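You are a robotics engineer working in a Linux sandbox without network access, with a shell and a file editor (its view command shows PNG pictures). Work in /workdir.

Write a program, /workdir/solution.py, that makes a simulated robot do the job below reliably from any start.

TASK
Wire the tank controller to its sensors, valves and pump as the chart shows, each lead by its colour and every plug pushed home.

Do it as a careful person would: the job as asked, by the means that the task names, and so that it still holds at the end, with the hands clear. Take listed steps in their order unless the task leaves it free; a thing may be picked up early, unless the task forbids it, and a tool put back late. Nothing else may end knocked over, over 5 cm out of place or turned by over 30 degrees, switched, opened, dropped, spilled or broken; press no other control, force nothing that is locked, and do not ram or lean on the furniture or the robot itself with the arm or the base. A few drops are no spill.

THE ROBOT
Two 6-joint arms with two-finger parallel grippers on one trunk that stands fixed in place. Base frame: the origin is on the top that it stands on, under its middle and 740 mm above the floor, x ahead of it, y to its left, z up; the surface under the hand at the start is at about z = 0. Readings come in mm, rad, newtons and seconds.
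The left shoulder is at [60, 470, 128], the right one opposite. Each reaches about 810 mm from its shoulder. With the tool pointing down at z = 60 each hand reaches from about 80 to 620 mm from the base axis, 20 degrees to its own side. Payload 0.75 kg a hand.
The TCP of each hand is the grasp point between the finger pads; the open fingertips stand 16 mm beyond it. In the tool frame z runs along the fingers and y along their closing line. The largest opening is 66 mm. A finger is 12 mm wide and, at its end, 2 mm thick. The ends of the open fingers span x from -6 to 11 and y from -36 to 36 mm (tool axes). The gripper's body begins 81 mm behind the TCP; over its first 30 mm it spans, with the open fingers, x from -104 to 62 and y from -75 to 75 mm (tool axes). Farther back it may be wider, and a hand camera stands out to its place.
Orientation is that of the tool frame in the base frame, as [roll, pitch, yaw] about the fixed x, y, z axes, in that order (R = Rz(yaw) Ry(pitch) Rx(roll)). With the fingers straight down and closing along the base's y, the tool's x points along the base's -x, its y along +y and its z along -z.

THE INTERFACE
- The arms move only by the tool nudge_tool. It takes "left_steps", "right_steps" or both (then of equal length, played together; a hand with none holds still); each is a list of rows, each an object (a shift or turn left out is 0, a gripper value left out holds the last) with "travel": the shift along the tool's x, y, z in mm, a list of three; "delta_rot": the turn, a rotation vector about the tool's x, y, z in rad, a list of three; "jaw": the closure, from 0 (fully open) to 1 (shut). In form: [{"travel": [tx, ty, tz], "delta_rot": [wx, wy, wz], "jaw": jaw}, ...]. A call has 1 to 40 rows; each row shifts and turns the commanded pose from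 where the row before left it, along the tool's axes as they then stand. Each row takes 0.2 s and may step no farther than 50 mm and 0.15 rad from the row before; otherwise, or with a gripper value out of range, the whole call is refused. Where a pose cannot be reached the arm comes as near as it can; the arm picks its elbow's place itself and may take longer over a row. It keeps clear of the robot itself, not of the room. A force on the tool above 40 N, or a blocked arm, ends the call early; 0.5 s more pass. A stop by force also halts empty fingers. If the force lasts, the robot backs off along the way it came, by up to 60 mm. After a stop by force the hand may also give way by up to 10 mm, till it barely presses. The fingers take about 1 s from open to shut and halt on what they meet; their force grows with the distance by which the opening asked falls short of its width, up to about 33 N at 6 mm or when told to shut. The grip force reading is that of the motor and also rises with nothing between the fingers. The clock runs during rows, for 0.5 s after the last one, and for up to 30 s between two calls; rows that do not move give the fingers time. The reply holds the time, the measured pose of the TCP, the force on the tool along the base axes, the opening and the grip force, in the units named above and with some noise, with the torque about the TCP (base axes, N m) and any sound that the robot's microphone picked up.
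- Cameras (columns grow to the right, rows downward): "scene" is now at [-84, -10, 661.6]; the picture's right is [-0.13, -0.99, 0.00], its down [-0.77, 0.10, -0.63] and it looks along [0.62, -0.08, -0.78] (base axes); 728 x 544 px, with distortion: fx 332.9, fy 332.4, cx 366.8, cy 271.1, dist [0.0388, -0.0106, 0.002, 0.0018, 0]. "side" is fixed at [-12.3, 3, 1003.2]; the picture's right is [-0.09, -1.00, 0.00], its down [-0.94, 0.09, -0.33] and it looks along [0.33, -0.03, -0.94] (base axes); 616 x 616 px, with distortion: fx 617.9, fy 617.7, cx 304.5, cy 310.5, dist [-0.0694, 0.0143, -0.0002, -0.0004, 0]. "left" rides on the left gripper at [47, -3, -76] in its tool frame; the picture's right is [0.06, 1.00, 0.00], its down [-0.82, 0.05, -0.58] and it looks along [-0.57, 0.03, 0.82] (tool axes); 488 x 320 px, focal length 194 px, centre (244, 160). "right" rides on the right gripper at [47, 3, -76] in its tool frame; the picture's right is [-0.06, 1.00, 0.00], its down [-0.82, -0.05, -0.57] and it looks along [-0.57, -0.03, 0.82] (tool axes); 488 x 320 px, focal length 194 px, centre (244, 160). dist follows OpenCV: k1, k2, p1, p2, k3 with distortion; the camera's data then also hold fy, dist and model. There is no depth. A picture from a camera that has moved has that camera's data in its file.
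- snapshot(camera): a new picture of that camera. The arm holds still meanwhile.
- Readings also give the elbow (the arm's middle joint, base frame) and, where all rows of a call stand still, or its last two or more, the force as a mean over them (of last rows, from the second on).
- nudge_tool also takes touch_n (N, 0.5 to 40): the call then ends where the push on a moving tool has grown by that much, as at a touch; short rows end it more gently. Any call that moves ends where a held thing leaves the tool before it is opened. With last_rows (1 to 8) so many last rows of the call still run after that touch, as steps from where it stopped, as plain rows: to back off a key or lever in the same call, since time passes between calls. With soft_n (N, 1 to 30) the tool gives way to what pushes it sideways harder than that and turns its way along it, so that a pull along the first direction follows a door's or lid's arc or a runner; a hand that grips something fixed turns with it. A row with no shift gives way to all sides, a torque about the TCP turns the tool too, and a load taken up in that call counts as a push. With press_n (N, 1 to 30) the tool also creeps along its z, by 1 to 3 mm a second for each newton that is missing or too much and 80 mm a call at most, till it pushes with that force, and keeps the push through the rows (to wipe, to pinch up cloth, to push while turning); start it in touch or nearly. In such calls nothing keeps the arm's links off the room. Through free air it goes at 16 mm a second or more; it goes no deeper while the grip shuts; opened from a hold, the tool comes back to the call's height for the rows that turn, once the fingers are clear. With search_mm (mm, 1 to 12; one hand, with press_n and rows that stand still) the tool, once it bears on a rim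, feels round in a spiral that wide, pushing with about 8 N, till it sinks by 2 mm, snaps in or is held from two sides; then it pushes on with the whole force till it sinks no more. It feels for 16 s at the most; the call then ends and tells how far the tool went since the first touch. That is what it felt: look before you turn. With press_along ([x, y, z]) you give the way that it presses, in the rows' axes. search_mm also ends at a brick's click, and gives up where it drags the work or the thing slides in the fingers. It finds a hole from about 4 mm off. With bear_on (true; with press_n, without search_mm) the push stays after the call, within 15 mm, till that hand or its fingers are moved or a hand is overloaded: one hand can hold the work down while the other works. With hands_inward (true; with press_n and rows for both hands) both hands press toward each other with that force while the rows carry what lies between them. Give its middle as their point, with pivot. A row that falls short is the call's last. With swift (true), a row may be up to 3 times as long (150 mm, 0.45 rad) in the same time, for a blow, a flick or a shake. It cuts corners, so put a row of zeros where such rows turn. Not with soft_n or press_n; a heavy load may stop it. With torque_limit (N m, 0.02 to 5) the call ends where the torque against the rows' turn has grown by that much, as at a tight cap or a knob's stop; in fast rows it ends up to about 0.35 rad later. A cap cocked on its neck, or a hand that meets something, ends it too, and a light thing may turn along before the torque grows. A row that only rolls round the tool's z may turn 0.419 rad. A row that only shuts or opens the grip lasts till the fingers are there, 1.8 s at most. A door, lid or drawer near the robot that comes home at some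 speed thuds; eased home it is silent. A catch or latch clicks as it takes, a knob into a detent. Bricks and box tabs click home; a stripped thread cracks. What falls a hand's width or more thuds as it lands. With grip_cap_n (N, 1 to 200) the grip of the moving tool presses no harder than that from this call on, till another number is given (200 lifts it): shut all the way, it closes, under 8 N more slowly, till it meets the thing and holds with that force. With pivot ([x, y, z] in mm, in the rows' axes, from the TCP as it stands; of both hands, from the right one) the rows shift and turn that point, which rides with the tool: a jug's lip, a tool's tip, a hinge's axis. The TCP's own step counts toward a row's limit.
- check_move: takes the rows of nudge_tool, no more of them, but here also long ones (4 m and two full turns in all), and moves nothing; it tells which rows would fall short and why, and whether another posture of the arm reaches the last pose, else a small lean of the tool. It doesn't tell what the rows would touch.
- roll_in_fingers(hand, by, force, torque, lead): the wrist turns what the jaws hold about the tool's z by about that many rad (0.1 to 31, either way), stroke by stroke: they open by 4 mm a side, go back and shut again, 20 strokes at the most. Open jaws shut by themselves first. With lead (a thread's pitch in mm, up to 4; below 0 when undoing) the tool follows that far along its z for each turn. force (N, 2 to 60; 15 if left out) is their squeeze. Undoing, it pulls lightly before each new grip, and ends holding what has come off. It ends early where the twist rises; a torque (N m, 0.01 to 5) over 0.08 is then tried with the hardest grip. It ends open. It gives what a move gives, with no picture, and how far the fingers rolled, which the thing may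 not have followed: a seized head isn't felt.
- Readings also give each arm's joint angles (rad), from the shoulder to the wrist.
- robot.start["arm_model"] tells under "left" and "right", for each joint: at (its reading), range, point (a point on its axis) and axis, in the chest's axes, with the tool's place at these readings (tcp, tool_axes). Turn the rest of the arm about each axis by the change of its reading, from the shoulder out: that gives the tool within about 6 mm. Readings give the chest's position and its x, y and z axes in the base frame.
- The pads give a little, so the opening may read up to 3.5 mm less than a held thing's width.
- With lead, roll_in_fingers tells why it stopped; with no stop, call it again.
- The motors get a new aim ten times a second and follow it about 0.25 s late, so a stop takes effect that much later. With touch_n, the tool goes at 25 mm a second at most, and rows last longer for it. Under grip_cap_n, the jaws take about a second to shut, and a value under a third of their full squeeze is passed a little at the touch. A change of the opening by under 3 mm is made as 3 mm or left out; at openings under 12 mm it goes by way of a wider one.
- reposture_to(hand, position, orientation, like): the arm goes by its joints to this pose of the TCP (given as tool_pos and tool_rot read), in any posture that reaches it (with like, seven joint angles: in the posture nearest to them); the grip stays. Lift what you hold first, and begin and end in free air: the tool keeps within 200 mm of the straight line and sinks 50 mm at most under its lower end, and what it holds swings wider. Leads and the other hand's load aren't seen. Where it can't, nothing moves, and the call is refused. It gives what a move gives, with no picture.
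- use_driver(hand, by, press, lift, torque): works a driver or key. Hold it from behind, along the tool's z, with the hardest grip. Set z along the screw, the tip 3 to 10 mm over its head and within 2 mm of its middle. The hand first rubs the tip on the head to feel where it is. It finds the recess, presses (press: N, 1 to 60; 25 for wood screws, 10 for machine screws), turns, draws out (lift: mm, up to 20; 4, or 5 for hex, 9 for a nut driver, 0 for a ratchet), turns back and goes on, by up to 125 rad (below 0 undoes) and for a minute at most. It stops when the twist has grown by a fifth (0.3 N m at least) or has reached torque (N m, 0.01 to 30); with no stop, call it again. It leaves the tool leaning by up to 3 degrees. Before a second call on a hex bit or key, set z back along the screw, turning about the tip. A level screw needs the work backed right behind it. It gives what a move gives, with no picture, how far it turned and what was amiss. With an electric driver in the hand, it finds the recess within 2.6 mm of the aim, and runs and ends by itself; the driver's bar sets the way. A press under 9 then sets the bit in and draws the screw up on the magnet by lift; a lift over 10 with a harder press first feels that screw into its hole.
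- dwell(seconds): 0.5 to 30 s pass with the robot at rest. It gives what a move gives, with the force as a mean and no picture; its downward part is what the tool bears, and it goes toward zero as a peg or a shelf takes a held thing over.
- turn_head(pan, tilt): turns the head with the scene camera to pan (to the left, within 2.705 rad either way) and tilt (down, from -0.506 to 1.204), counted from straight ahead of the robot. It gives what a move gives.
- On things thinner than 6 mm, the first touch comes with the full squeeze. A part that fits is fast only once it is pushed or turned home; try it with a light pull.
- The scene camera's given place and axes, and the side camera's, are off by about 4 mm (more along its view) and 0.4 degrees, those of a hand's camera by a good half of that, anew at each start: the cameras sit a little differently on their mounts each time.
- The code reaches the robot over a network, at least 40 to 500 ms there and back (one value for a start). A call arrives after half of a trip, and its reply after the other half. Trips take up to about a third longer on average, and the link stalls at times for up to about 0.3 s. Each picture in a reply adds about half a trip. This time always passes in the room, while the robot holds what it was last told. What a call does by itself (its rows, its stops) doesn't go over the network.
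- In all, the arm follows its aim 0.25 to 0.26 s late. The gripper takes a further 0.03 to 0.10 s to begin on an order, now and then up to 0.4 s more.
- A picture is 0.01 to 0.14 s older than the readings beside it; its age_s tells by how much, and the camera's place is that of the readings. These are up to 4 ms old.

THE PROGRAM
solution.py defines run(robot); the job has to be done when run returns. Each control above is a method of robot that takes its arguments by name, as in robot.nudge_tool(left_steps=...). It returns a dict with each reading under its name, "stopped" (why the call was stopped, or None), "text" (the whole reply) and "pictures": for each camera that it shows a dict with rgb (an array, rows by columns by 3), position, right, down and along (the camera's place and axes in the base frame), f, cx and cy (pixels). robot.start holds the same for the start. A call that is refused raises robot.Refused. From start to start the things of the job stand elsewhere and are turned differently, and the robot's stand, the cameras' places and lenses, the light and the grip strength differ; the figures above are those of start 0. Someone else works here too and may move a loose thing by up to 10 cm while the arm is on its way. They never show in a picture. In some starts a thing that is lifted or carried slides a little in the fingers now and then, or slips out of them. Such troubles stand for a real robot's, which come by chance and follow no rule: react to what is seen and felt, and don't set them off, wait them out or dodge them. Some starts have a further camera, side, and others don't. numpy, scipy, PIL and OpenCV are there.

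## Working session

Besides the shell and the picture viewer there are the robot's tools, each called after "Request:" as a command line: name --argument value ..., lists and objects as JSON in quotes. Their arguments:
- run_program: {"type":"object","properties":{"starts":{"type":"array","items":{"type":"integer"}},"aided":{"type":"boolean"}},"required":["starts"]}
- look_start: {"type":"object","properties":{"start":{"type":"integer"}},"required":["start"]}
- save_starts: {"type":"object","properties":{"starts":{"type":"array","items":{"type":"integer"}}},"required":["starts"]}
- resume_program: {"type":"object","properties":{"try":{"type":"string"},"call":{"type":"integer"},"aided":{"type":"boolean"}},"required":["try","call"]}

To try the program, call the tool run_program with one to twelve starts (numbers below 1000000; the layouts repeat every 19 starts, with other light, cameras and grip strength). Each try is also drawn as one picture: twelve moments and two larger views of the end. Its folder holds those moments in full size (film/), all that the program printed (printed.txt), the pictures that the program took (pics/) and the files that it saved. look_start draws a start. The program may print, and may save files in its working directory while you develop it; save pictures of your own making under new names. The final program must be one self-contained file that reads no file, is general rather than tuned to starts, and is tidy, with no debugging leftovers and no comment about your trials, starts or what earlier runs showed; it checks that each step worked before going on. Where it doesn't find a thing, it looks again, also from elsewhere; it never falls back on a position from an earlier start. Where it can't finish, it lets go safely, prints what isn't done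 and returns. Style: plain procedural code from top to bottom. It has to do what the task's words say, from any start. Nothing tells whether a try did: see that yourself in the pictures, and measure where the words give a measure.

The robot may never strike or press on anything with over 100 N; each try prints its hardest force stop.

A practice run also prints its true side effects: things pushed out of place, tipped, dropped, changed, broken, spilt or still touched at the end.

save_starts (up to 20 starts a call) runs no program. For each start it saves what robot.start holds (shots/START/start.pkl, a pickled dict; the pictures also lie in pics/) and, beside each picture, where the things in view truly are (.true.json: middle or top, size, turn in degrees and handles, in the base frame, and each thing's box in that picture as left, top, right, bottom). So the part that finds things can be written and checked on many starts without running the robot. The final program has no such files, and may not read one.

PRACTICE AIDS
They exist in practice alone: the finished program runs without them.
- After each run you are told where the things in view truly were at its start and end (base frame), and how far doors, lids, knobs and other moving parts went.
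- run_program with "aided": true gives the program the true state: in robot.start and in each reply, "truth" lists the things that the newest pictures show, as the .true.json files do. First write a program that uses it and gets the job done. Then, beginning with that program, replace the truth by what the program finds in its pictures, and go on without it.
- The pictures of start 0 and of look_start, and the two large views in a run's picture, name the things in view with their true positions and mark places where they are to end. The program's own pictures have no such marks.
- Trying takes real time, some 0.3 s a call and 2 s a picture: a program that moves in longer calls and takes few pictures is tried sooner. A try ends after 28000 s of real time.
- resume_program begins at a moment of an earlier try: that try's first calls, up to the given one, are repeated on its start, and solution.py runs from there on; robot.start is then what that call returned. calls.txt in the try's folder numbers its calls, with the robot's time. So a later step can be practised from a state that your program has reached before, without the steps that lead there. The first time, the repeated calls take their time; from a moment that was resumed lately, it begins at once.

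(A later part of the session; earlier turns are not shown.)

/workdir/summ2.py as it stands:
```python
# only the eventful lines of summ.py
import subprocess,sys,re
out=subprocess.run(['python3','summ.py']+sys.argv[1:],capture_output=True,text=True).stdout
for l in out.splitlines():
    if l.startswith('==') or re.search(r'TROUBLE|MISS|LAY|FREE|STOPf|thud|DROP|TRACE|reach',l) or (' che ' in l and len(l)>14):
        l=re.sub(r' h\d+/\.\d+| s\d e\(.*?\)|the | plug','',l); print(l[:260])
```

Request:
run_program --starts '[32,34,36,37,40,41,42,43,44,46,48,69]'

```text
start 32: the program ran to its end; ended at 496 s after 349 calls; force stops 0; side effects: none; picture: runs/024_start32/film.png
truly, at the start (base frame, mm): blue lead middle [226.0, 139.0, 3.0]; blue plug middle [227.0, 385.0, 7.0], turned 172.0 degrees; blue plug middle [220.0, -106.0, 7.0], turned -176.0 degrees; yellow lead middle [233.0, -62.0, 4.0]; yellow plug middle [192.0, 182.0, 7.0], turned -10.0 degrees; yellow plug middle [270.0, -306.0, 7.0], turned -179.0 degrees; green lead middle [288.0, 45.0, 4.0]; green plug middle [278.0, 291.0, 7.0], turned 1.0 degrees; green plug middle [292.0, -202.0, 7.0], turned -178.0 degrees; red lead middle [277.0, 48.0, 4.0]; red plug middle [330.0, 286.0, 7.0], turned 173.0 degrees; red plug middle [217.0, -190.0, 7.0], turned -146.0 degrees; white lead middle [382.0, 116.0, 3.0]; white plug middle [385.0, 363.0, 7.0], turned 174.0 degrees; white plug middle [378.0, -131.0, 7.0], turned 171.0 degrees; wiring chart middle [635.0, 20.0, 187.0], turned -90.0 degrees
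truly, at the end (base frame, mm): blue lead middle [294.0, 210.0, 18.0]; blue plug middle [406.0, 350.0, 40.0], turned -89.0 degrees; blue plug middle [406.0, 76.0, 40.0], turned -92.0 degrees; yellow lead middle [290.0, 103.0, 17.0]; yellow plug middle [406.0, 230.0, 40.0], turned -60.0 degrees; yellow plug middle [406.0, -16.0, 40.0], turned -91.0 degrees; green lead middle [300.0, -29.0, 17.0]; green plug middle [406.0, 122.0, 40.0], turned -68.0 degrees; green plug middle [406.0, -170.0, 40.0], turned 93.0 degrees; red lead middle [299.0, -114.0, 17.0]; red plug middle [405.0, 30.0, 39.0], turned -58.0 degrees; red plug middle [405.0, -271.0, 40.0], turned 99.0 degrees; white lead middle [302.0, -217.0, 18.0]; white plug middle [406.0, -62.0, 40.0], turned -81.0 degrees; white plug middle [406.0, -370.0, 40.0], turned 93.0 degrees; rail stops carton middle [590.0, -636.0, 23.0], turned -87.0 degrees
All leads are wired and pushed home.

start 34: the program ran to its end; ended at 857 s after 508 calls; force stops 0; side effects: none; picture: runs/024_start34/film.png
truly, at the start (base frame, mm): blue lead middle [206.0, 58.0, 3.0]; blue plug middle [172.0, 303.0, 7.0], turned 174.0 degrees; blue plug middle [240.0, -186.0, 8.0], turned -83.0 degrees; yellow lead middle [240.0, -52.0, 3.0]; yellow plug middle [271.0, 193.0, 7.0], turned 170.0 degrees; yellow plug middle [209.0, -297.0, 7.0], turned 168.0 degrees; green lead middle [328.0, 179.0, 3.0]; green plug middle [373.0, 422.0, 7.0], turned 163.0 degrees; green plug middle [284.0, -64.0, 7.0], turned 163.0 degrees; red lead middle [316.0, -45.0, 3.0]; red plug middle [319.0, 202.0, 8.0], turned -92.0 degrees; red plug middle [313.0, -292.0, 7.0], turned 16.0 degrees; white lead middle [375.0, 41.0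, 3.0]; white plug middle [388.0, 287.0, 7.0], turned 172.0 degrees; white plug middle [362.0, -206.0, 7.0], turned 169.0 degrees; wiring chart middle [634.0, 20.0, 187.0], turned -90.0 degrees
truly, at the end (base frame, mm): blue lead middle [296.0, 222.0, 21.0]; blue plug middle [406.0, 350.0, 40.0], turned -90.0 degrees; blue plug middle [406.0, 76.0, 40.0], turned -90.0 degrees; yellow lead middle [317.0, 101.0, 20.0]; yellow plug middle [406.0, 230.0, 40.0], turned -79.0 degrees; yellow plug middle [406.0, -16.0, 40.0], turned -92.0 degrees; green lead middle [323.0, -39.0, 22.0]; green plug middle [406.0, 122.0, 40.0], turned -89.0 degrees; green plug middle [406.0, -170.0, 40.0], turned 170.0 degrees; red lead middle [302.0, -120.0, 13.0]; red plug middle [406.0, 30.0, 40.0], turned -88.0 degrees; red plug middle [406.0, -270.0, 40.0], turned 131.0 degrees; white lead middle [302.0, -219.0, 17.0]; white plug middle [406.0, -62.0, 40.0], turned -88.0 degrees; white plug middle [406.0, -370.0, 40.0], turned 109.0 degrees; rail stops carton middle [590.0, -636.0, 23.0], turned -87.0 degrees
All leads are wired and pushed home.

start 36: the program ran to its end; ended at 656 s after 426 calls; force stops 0; side effects: none; picture: runs/024_start36/film.png
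truly, at the start (base frame, mm): blue lead middle [211.0, 93.0, 3.0]; blue plug middle [211.0, 339.0, 7.0], turned 164.0 degrees; blue plug middle [223.0, -152.0, 7.0], turned 149.0 degrees; yellow lead middle [213.0, 75.0, 4.0]; yellow plug middle [249.0, 319.0, 7.0], turned 170.0 degrees; yellow plug middle [181.0, -169.0, 7.0], turned 171.0 degrees; green lead middle [306.0, 119.0, 4.0]; green plug middle [314.0, 364.0, 7.0], turned 127.0 degrees; green plug middle [304.0, -126.0, 7.0], turned -179.0 degrees; red lead middle [286.0, 20.0, 4.0]; red plug middle [325.0, 264.0, 7.0], turned -13.0 degrees; red plug middle [259.0, -224.0, 7.0], turned 176.0 degrees; white lead middle [363.0, 76.0, 3.0]; white plug middle [366.0, 323.0, 7.0], turned 174.0 degrees; white plug middle [360.0, -171.0, 7.0], turned 172.0 degrees; wiring chart middle [635.0, 70.0, 187.0], turned -90.0 degrees
truly, at the end (base frame, mm): blue lead middle [294.0, 260.0, 19.0]; blue plug middle [406.0, 400.0, 40.0], turned 102.0 degrees; blue plug middle [406.0, 126.0, 40.0], turned -90.0 degrees; yellow lead middle [290.0, 152.0, 16.0]; yellow plug middle [406.0, 280.0, 40.0], turned -65.0 degrees; yellow plug middle [405.0, 34.0, 39.0], turned -128.0 degrees; green lead middle [312.0, 23.0, 17.0]; green plug middle [406.0, 172.0, 40.0], turned 90.0 degrees; green plug middle [406.0, -120.0, 40.0], turned 91.0 degrees; red lead middle [302.0, -77.0, 17.0]; red plug middle [406.0, 80.0, 40.0], turned -89.0 degrees; red plug middle [406.0, -220.0, 40.0], turned -91.0 degrees; white lead middle [303.0, -177.0, 17.0]; white plug middle [406.0, -12.0, 40.0], turned -87.0 degrees; white plug middle [405.0, -320.0, 40.0], turned 169.0 degrees; rail stops carton middle [590.0, -586.0, 23.0], turned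 -87.0 degrees
All leads are wired and pushed home.

start 37: the program ran to its end; ended at 539 s after 376 calls; force stops 0; side effects: none; picture: runs/024_start37/film.png
truly, at the start (base frame, mm): blue lead middle [244.0, 120.0, 3.0]; blue plug middle [259.0, 366.0, 7.0], turned 173.0 degrees; blue plug middle [230.0, -126.0, 7.0], turned 179.0 degrees; yellow lead middle [242.0, -35.0, 4.0]; yellow plug middle [195.0, 207.0, 7.0], turned 17.0 degrees; yellow plug middle [291.0, -276.0, 7.0], turned -172.0 degrees; green lead middle [309.0, 50.0, 3.0]; green plug middle [326.0, 296.0, 7.0], turned 171.0 degrees; green plug middle [292.0, -196.0, 7.0], turned 168.0 degrees; red lead middle [344.0, -47.0, 5.0]; red plug middle [349.0, 199.0, 7.0], turned 3.0 degrees; red plug middle [334.0, -293.0, 7.0], turned -178.0 degrees; white lead middle [356.0, 121.0, 3.0]; white plug middle [352.0, 367.0, 7.0], turned 174.0 degrees; white plug middle [357.0, -126.0, 7.0], turned 159.0 degrees; wiring chart middle [635.0, 20.0, 187.0], turned -90.0 degrees
truly, at the end (base frame, mm): blue lead middle [294.0, 210.0, 18.0]; blue plug middle [406.0, 350.0, 40.0], turned 119.0 degrees; blue plug middle [406.0, 76.0, 40.0], turned -96.0 degrees; yellow lead middle [290.0, 100.0, 17.0]; yellow plug middle [406.0, 230.0, 40.0], turned -85.0 degrees; yellow plug middle [406.0, -16.0, 40.0], turned -91.0 degrees; green lead middle [337.0, -12.0, 18.0]; green plug middle [406.0, 122.0, 40.0], turned 132.0 degrees; green plug middle [406.0, -170.0, 40.0], turned -93.0 degrees; red lead middle [302.0, -131.0, 16.0]; red plug middle [406.0, 30.0, 40.0], turned -88.0 degrees; red plug middle [405.0, -270.0, 40.0], turned 97.0 degrees; white lead middle [302.0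, -219.0, 18.0]; white plug middle [405.0, -62.0, 39.0], turned -85.0 degrees; white plug middle [405.0, -370.0, 40.0], turned 98.0 degrees; rail stops carton middle [590.0, -636.0, 23.0], turned -87.0 degrees
All leads are wired and pushed home.

start 40: the program ran to its end; ended at 587 s after 409 calls; force stops 2, the hardest at 40 N; side effects: none; picture: runs/024_start40/film.png
truly, at the start (base frame, mm): blue lead middle [142.0, -79.0, 3.0]; blue plug middle [125.0, 167.0, 7.0], turned 177.0 degrees; blue plug middle [159.0, -325.0, 7.0], turned 178.0 degrees; yellow lead middle [167.0, 17.0, 3.0]; yellow plug middle [131.0, 261.0, 7.0], turned -178.0 degrees; yellow plug middle [203.0, -227.0, 7.0], turned -178.0 degrees; green lead middle [244.0, -41.0, 3.0]; green plug middle [252.0, 206.0, 7.0], turned 173.0 degrees; green plug middle [237.0, -287.0, 7.0], turned 170.0 degrees; red lead middle [340.0, -67.0, 3.0]; red plug middle [341.0, 180.0, 7.0], turned 166.0 degrees; red plug middle [338.0, -314.0, 7.0], turned 173.0 degrees; white lead middle [294.0, 25.0, 3.0]; white plug middle [266.0, 270.0, 7.0], turned -179.0 degrees; white plug middle [280.0, -219.0, 7.0], turned 149.0 degrees; wiring chart middle [584.0, -30.0, 187.0], turned -90.0 degrees
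truly, at the end (base frame, mm): blue lead middle [244.0, 160.0, 18.0]; blue plug middle [356.0, 300.0, 40.0], turned 119.0 degrees; blue plug middle [356.0, 26.0, 40.0], turned 112.0 degrees; yellow lead middle [240.0, 53.0, 17.0]; yellow plug middle [356.0, 180.0, 40.0], turned 83.0 degrees; yellow plug middle [356.0, -66.0, 40.0], turned 89.0 degrees; green lead middle [250.0, -83.0, 16.0]; green plug middle [356.0, 72.0, 40.0], turned -88.0 degrees; green plug middle [356.0, -220.0, 40.0], turned 98.0 degrees; red lead middle [267.0, -181.0, 17.0]; red plug middle [356.0, -20.0, 40.0], turned -85.0 degrees; red plug middle [356.0, -320.0, 40.0], turned 115.0 degrees; white lead middle [264.0, -270.0, 22.0]; white plug middle [356.0, -112.0, 40.0], turned 67.0 degrees; white plug middle [355.0, -420.0, 39.0], turned 135.0 degrees; tie mounts carton middle [540.0, 633.0, 15.0], turned -86.0 degrees
All leads are wired and pushed home.

start 41: the program ran to its end; ended at 846 s after 547 calls; force stops 2, the hardest at 49 N; side effects: none; picture: runs/024_start41/film.png
truly, at the start (base frame, mm): blue lead middle [257.0, 50.0, 3.0]; blue plug middle [282.0, 295.0, 7.0], turned 167.0 degrees; blue plug middle [233.0, -196.0, 7.0], turned 167.0 degrees; yellow lead middle [354.0, -207.0, 4.0]; yellow plug middle [271.0, 12.0, 7.0], turned 40.0 degrees; yellow plug middle [348.0, -450.0, 7.0], turned 170.0 degrees; green lead middle [301.0, -52.0, 4.0]; green plug middle [320.0, 193.0, 7.0], turned 169.0 degrees; green plug middle [318.0, -296.0, 7.0], turned -167.0 degrees; red lead middle [305.0, -145.0, 3.0]; red plug middle [329.0, 95.0, 7.0], turned 172.0 degrees; red plug middle [290.0, -382.0, 7.0], turned -168.0 degrees; white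 lead middle [385.0, -51.0, 4.0]; white plug middle [390.0, 193.0, 7.0], turned -179.0 degrees; white plug middle [403.0, -291.0, 7.0], turned -156.0 degrees; wiring chart middle [630.0, -100.0, 187.0], turned -90.0 degrees
truly, at the end (base frame, mm): blue lead middle [294.0, 109.0, 17.0]; blue plug middle [406.0, 250.0, 40.0], turned -87.0 degrees; blue plug middle [406.0, -24.0, 40.0], turned -99.0 degrees; yellow lead middle [353.0, 0.0, 14.0]; yellow plug middle [406.0, 130.0, 40.0], turned -90.0 degrees; yellow plug middle [406.0, -116.0, 40.0], turned 91.0 degrees; green lead middle [322.0, -99.0, 23.0]; green plug middle [405.0, -269.0, 40.0], turned 86.0 degrees; green plug middle [406.0, 22.0, 40.0], turned 90.0 degrees; red lead middle [302.0, -226.0, 15.0]; red plug middle [406.0, -70.0, 40.0], turned -78.0 degrees; red plug middle [406.0, -370.0, 40.0], turned 104.0 degrees; white lead middle [310.0, -295.0, 18.0]; white plug middle [405.0, -162.0, 39.0], turned -91.0 degrees; white plug middle [405.0, -469.0, 40.0], turned 101.0 degrees; tie mounts carton middle [590.0, 583.0, 15.0], turned -86.0 degrees
All leads are wired and pushed home.

start 42: the program ran to its end; ended at 599 s after 414 calls; force stops 0; side effects: none; picture: runs/024_start42/film.png
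truly, at the start (base frame, mm): blue lead middle [201.0, -51.0, 3.0]; blue plug middle [218.0, 195.0, 7.0], turned 169.0 degrees; blue plug middle [185.0, -297.0, 7.0], turned 170.0 degrees; yellow lead middle [273.0, -23.0, 3.0]; yellow plug middle [258.0, 223.0, 7.0], turned 177.0 degrees; yellow plug middle [288.0, -269.0, 7.0], turned 177.0 degrees; green lead middle [337.0, 139.0, 4.0]; green plug middle [290.0, 381.0, 7.0], turned -170.0 degrees; green plug middle [382.0, -103.0, 8.0], turned -76.0 degrees; red lead middle [361.0, -23.0, 4.0]; red plug middle [390.0, 220.0, 7.0], turned 171.0 degrees; red plug middle [331.0, -266.0, 7.0], turned 157.0 degrees; white lead middle [357.0, 19.0, 3.0]; white plug middle [346.0, 265.0, 7.0], turned 180.0 degrees; white plug middle [375.0, -226.0, 7.0], turned 174.0 degrees; wiring chart middle [633.0, 23.0, 187.0], turned -91.0 degrees
truly, at the end (base frame, mm): blue lead middle [294.0, 209.0, 19.0]; blue plug middle [405.0, 350.0, 41.0], turned -108.0 degrees; blue plug middle [406.0, 76.0, 40.0], turned -89.0 degrees; yellow lead middle [290.0, 102.0, 16.0]; yellow plug middle [406.0, 230.0, 40.0], turned -52.0 degrees; yellow plug middle [406.0, -16.0, 39.0], turned -124.0 degrees; green lead middle [298.0, -29.0, 17.0]; green plug middle [406.0, 122.0, 40.0], turned -89.0 degrees; green plug middle [406.0, -170.0, 40.0], turned 78.0 degrees; red lead middle [313.0, -130.0, 17.0]; red plug middle [405.0, 31.0, 40.0], turned -89.0 degrees; red plug middle [406.0, -270.0, 40.0], turned 131.0 degrees; white lead middle [303.0, -218.0, 16.0]; white plug middle [406.0, -62.0, 40.0], turned -88.0 degrees; white plug middle [406.0, -370.0, 40.0], turned 131.0 degrees; rail stops carton middle [590.0, -636.0, 23.0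], turned -87.0 degrees
All leads are wired and pushed home.

start 43: the program ran to its end; ended at 666 s after 404 calls; force stops 0; side effects: none; picture: runs/024_start43/film.png
truly, at the start (base frame, mm): blue lead middle [188.0, -4.0, 3.0]; blue plug middle [154.0, 240.0, 7.0], turned -179.0 degrees; blue plug middle [222.0, -248.0, 7.0], turned -178.0 degrees; yellow lead middle [279.0, -11.0, 3.0]; yellow plug middle [271.0, 236.0, 7.0], turned 175.0 degrees; yellow plug middle [286.0, -257.0, 7.0], turned 175.0 degrees; green lead middle [370.0, 157.0, 3.0]; green plug middle [365.0, 404.0, 7.0], turned 173.0 degrees; green plug middle [349.0, -88.0, 7.0], turned 150.0 degrees; red lead middle [325.0, 5.0, 3.0]; red plug middle [325.0, 252.0, 7.0], turned 168.0 degrees; red plug middle [324.0, -241.0, 7.0], turned 174.0 degrees; white lead middle [393.0, 27.0, 3.0]; white plug middle [398.0, 274.0, 7.0], turned 167.0 degrees; white plug middle [389.0, -220.0, 7.0], turned 165.0 degrees; wiring chart middle [631.0, 30.0, 187.0], turned -90.0 degrees
truly, at the end (base frame, mm): blue lead middle [294.0, 210.0, 17.0]; blue plug middle [406.0, 350.0, 40.0], turned -179.0 degrees; blue plug middle [405.0, 76.0, 39.0], turned -174.0 degrees; yellow lead middle [297.0, 84.0, 17.0]; yellow plug middle [406.0, 230.0, 40.0], turned -85.0 degrees; yellow plug middle [406.0, -16.0, 40.0], turned -113.0 degrees; green lead middle [387.0, -19.0, 12.0]; green plug middle [405.0, 122.0, 39.0], turned -104.0 degrees; green plug middle [406.0, -170.0, 40.0], turned 89.0 degrees; red lead middle [301.0, -119.0, 15.0]; red plug middle [406.0, 30.0, 40.0], turned -89.0 degrees; red plug middle [406.0, -270.0, 40.0], turned -149.0 degrees; white lead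 middle [330.0, -177.0, 29.0]; white plug middle [406.0, -62.0, 40.0], turned 24.0 degrees; white plug middle [405.0, -369.0, 40.0], turned 103.0 degrees; rail stops carton middle [590.0, -636.0, 23.0], turned -87.0 degrees
All leads are wired and pushed home.

start 44: the program ran to its end; ended at 556 s after 365 calls; force stops 0; side effects: none; picture: runs/024_start44/film.png
truly, at the start (base frame, mm): blue lead middle [292.0, 191.0, 6.0]; blue plug middle [246.0, 434.0, 7.0], turned -168.0 degrees; blue plug middle [354.0, -47.0, 7.0], turned 16.0 degrees; yellow lead middle [166.0, 15.0, 3.0]; yellow plug middle [132.0, 260.0, 7.0], turned -178.0 degrees; yellow plug middle [201.0, -229.0, 7.0], turned -178.0 degrees; green lead middle [271.0, 35.0, 7.0]; green plug middle [354.0, 258.0, 9.0], turned 157.0 degrees; green plug middle [251.0, -209.0, 7.0], turned -4.0 degrees; red lead middle [312.0, -53.0, 4.0]; red plug middle [300.0, 192.0, 7.0], turned -172.0 degrees; red plug middle [324.0, -298.0, 7.0], turned -178.0 degrees; white lead middle [323.0, 124.0, 4.0]; white plug middle [322.0, 370.0, 7.0], turned 0.0 degrees; white plug middle [313.0, -123.0, 7.0], turned 178.0 degrees; wiring chart middle [585.0, 20.0, 187.0], turned -90.0 degrees
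truly, at the end (base frame, mm): blue lead middle [269.0, 174.0, 21.0]; blue plug middle [356.0, 350.0, 40.0], turned 88.0 degrees; blue plug middle [355.0, 76.0, 40.0], turned 92.0 degrees; yellow lead middle [240.0, 103.0, 18.0]; yellow plug middle [356.0, 230.0, 40.0], turned -108.0 degrees; yellow plug middle [356.0, -16.0, 40.0], turned 77.0 degrees; green lead middle [259.0, -41.0, 19.0]; green plug middle [355.0, 122.0, 40.0], turned 90.0 degrees; green plug middle [356.0, -170.0, 40.0], turned 92.0 degrees; red lead middle [266.0, -96.0, 20.0]; red plug middle [356.0, 30.0, 40.0], turned 107.0 degrees; red plug middle [356.0, -270.0, 40.0], turned -83.0 degrees; white lead middle [252.0, -217.0, 16.0]; white plug middle [356.0, -62.0, 40.0], turned 58.0 degrees; white plug middle [356.0, -370.0, 40.0], turned -103.0 degrees; rail stops carton middle [540.0, -636.0, 23.0], turned -87.0 degrees
All leads are wired and pushed home.

start 46: the program ran to its end; ended at 476 s after 359 calls; force stops 0; side effects: none; picture: runs/024_start46/film.png
truly, at the start (base frame, mm): blue lead middle [140.0, -34.0, 3.0]; blue plug middle [176.0, 210.0, 7.0], turned 165.0 degrees; blue plug middle [104.0, -278.0, 7.0], turned 165.0 degrees; yellow lead middle [274.0, -245.0, 4.0]; yellow plug middle [197.0, -14.0, 7.0], turned -4.0 degrees; yellow plug middle [324.0, -482.0, 7.0], turned 26.0 degrees; green lead middle [230.0, -23.0, 3.0]; green plug middle [225.0, 223.0, 7.0], turned 178.0 degrees; green plug middle [238.0, -269.0, 7.0], turned -178.0 degrees; red lead middle [272.0, -132.0, 3.0]; red plug middle [272.0, 113.0, 7.0], turned -1.0 degrees; red plug middle [260.0, -377.0, 7.0], turned -174.0 degrees; white lead middle [335.0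, -13.0, 3.0]; white plug middle [345.0, 234.0, 7.0], turned 172.0 degrees; white plug middle [326.0, -260.0, 7.0], turned 170.0 degrees; wiring chart middle [583.0, -83.0, 187.0], turned -89.0 degrees
truly, at the end (base frame, mm): blue lead middle [244.0, 110.0, 19.0]; blue plug middle [356.0, 250.0, 40.0], turned -178.0 degrees; blue plug middle [355.0, -24.0, 41.0], turned -82.0 degrees; yellow lead middle [257.0, -26.0, 17.0]; yellow plug middle [356.0, 130.0, 40.0], turned -67.0 degrees; yellow plug middle [356.0, -116.0, 40.0], turned -89.0 degrees; green lead middle [248.0, -129.0, 17.0]; green plug middle [356.0, 22.0, 39.0], turned -84.0 degrees; green plug middle [356.0, -270.0, 40.0], turned 80.0 degrees; red lead middle [250.0, -225.0, 16.0]; red plug middle [356.0, -70.0, 40.0], turned -84.0 degrees; red plug middle [356.0, -370.0, 40.0], turned 90.0 degrees; white lead middle [274.0, -293.0, 25.0]; white plug middle [355.0, -162.0, 39.0], turned -87.0 degrees; white plug middle [355.0, -470.0, 40.0], turned 109.0 degrees; tie mounts carton middle [540.0, 583.0, 15.0], turned -86.0 degrees
All leads are wired and pushed home.

start 48: the program ran to its end; ended at 576 s after 453 calls; force stops 0; side effects: none; picture: runs/024_start48/film.png
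truly, at the start (base frame, mm): blue lead middle [246.0, 302.0, 3.0]; blue plug middle [215.0, 547.0, 7.0], turned 179.0 degrees; blue plug middle [249.0, 56.0, 7.0], turned 162.0 degrees; yellow lead middle [151.0, 39.0, 3.0]; yellow plug middle [168.0, 285.0, 7.0], turned 170.0 degrees; yellow plug middle [134.0, -208.0, 7.0], turned 170.0 degrees; green lead middle [293.0, 216.0, 3.0]; green plug middle [295.0, 462.0, 7.0], turned 172.0 degrees; green plug middle [290.0, -31.0, 7.0], turned 169.0 degrees; red lead middle [224.0, 70.0, 3.0]; red plug middle [221.0, 317.0, 7.0], turned 166.0 degrees; red plug middle [227.0, -176.0, 7.0], turned 175.0 degrees; white lead middle [272.0, 86.0, 3.0]; white plug middle [261.0, 333.0, 7.0], turned 178.0 degrees; white plug middle [283.0, -160.0, 7.0], turned 173.0 degrees; rail stops carton middle [490.0, -536.0, 23.0], turned -87.0 degrees
truly, at the end (base frame, mm): blue lead middle [197.0, 303.0, 17.0]; blue plug middle [306.0, 450.0, 40.0], turned -88.0 degrees; blue plug middle [306.0, 176.0, 40.0], turned -91.0 degrees; yellow lead middle [189.0, 205.0, 18.0]; yellow plug middle [306.0, 330.0, 40.0], turned -60.0 degrees; yellow plug middle [306.0, 84.0, 40.0], turned -94.0 degrees; green lead middle [199.0, 74.0, 18.0]; green plug middle [306.0, 222.0, 40.0], turned 88.0 degrees; green plug middle [306.0, -70.0, 40.0], turned 91.0 degrees; red lead middle [199.0, -20.0, 17.0]; red plug middle [306.0, 130.0, 40.0], turned 89.0 degrees; red plug middle [305.0, -170.0, 40.0], turned -93.0 degrees; white lead middle [201.0, -122.0, 18.0]; white plug middle [305.0, 38.0, 41.0], turned -120.0 degrees; white plug middle [306.0, -270.0, 40.0], turned 90.0 degrees; rail stops carton middle [490.0, -536.0, 23.0], turned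 -87.0 degrees
All leads are wired and pushed home.

start 69: the program ran to its end; ended at 673 s after 472 calls; force stops 0; side effects: none; picture: runs/024_start69/film.png
truly, at the start (base frame, mm): blue lead middle [187.0, 25.0, 3.0]; blue plug middle [197.0, 272.0, 7.0], turned 171.0 degrees; blue plug middle [177.0, -221.0, 7.0], turned 171.0 degrees; yellow lead middle [365.0, -118.0, 5.0]; yellow plug middle [398.0, 125.0, 8.0], turned -20.0 degrees; yellow plug middle [347.0, -364.0, 8.0], turned 175.0 degrees; green lead middle [372.0, -47.0, 4.0]; green plug middle [390.0, 199.0, 8.0], turned 171.0 degrees; green plug middle [379.0, -291.0, 8.0], turned 9.0 degrees; red lead middle [288.0, 46.0, 3.0]; red plug middle [266.0, 292.0, 7.0], turned 173.0 degrees; red plug middle [309.0, -200.0, 7.0], turned 179.0 degrees; white lead middle [341.0, 98.0, 3.0]; white plug middle [338.0, 344.0, 7.0], turned 175.0 degrees; white plug middle [343.0, -149.0, 8.0], turned -5.0 degrees; wiring chart middle [633.0, -47.0, 187.0], turned -90.0 degrees
truly, at the end (base frame, mm): blue lead middle [294.0, 210.0, 17.0]; blue plug middle [406.0, 350.0, 40.0], turned -120.0 degrees; blue plug middle [406.0, 76.0, 39.0], turned -94.0 degrees; yellow lead middle [345.0, 47.0, 22.0]; yellow plug middle [405.0, 229.0, 40.0], turned -86.0 degrees; yellow plug middle [406.0, -16.0, 40.0], turned -91.0 degrees; green lead middle [349.0, 22.0, 21.0]; green plug middle [406.0, 122.0, 40.0], turned -90.0 degrees; green plug middle [406.0, -169.0, 40.0], turned 89.0 degrees; red lead middle [300.0, -123.0, 17.0]; red plug middle [406.0, 30.0, 40.0], turned -90.0 degrees; red plug middle [406.0, -270.0, 40.0], turned 11.0 degrees; white lead middle [302.0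, -212.0, 20.0]; white plug middle [406.0, -62.0, 40.0], turned -92.0 degrees; white plug middle [406.0, -370.0, 40.0], turned -89.0 degrees; rail stops carton middle [590.0, -636.0, 23.0], turned -87.0 degrees
All leads are wired and pushed home.
```

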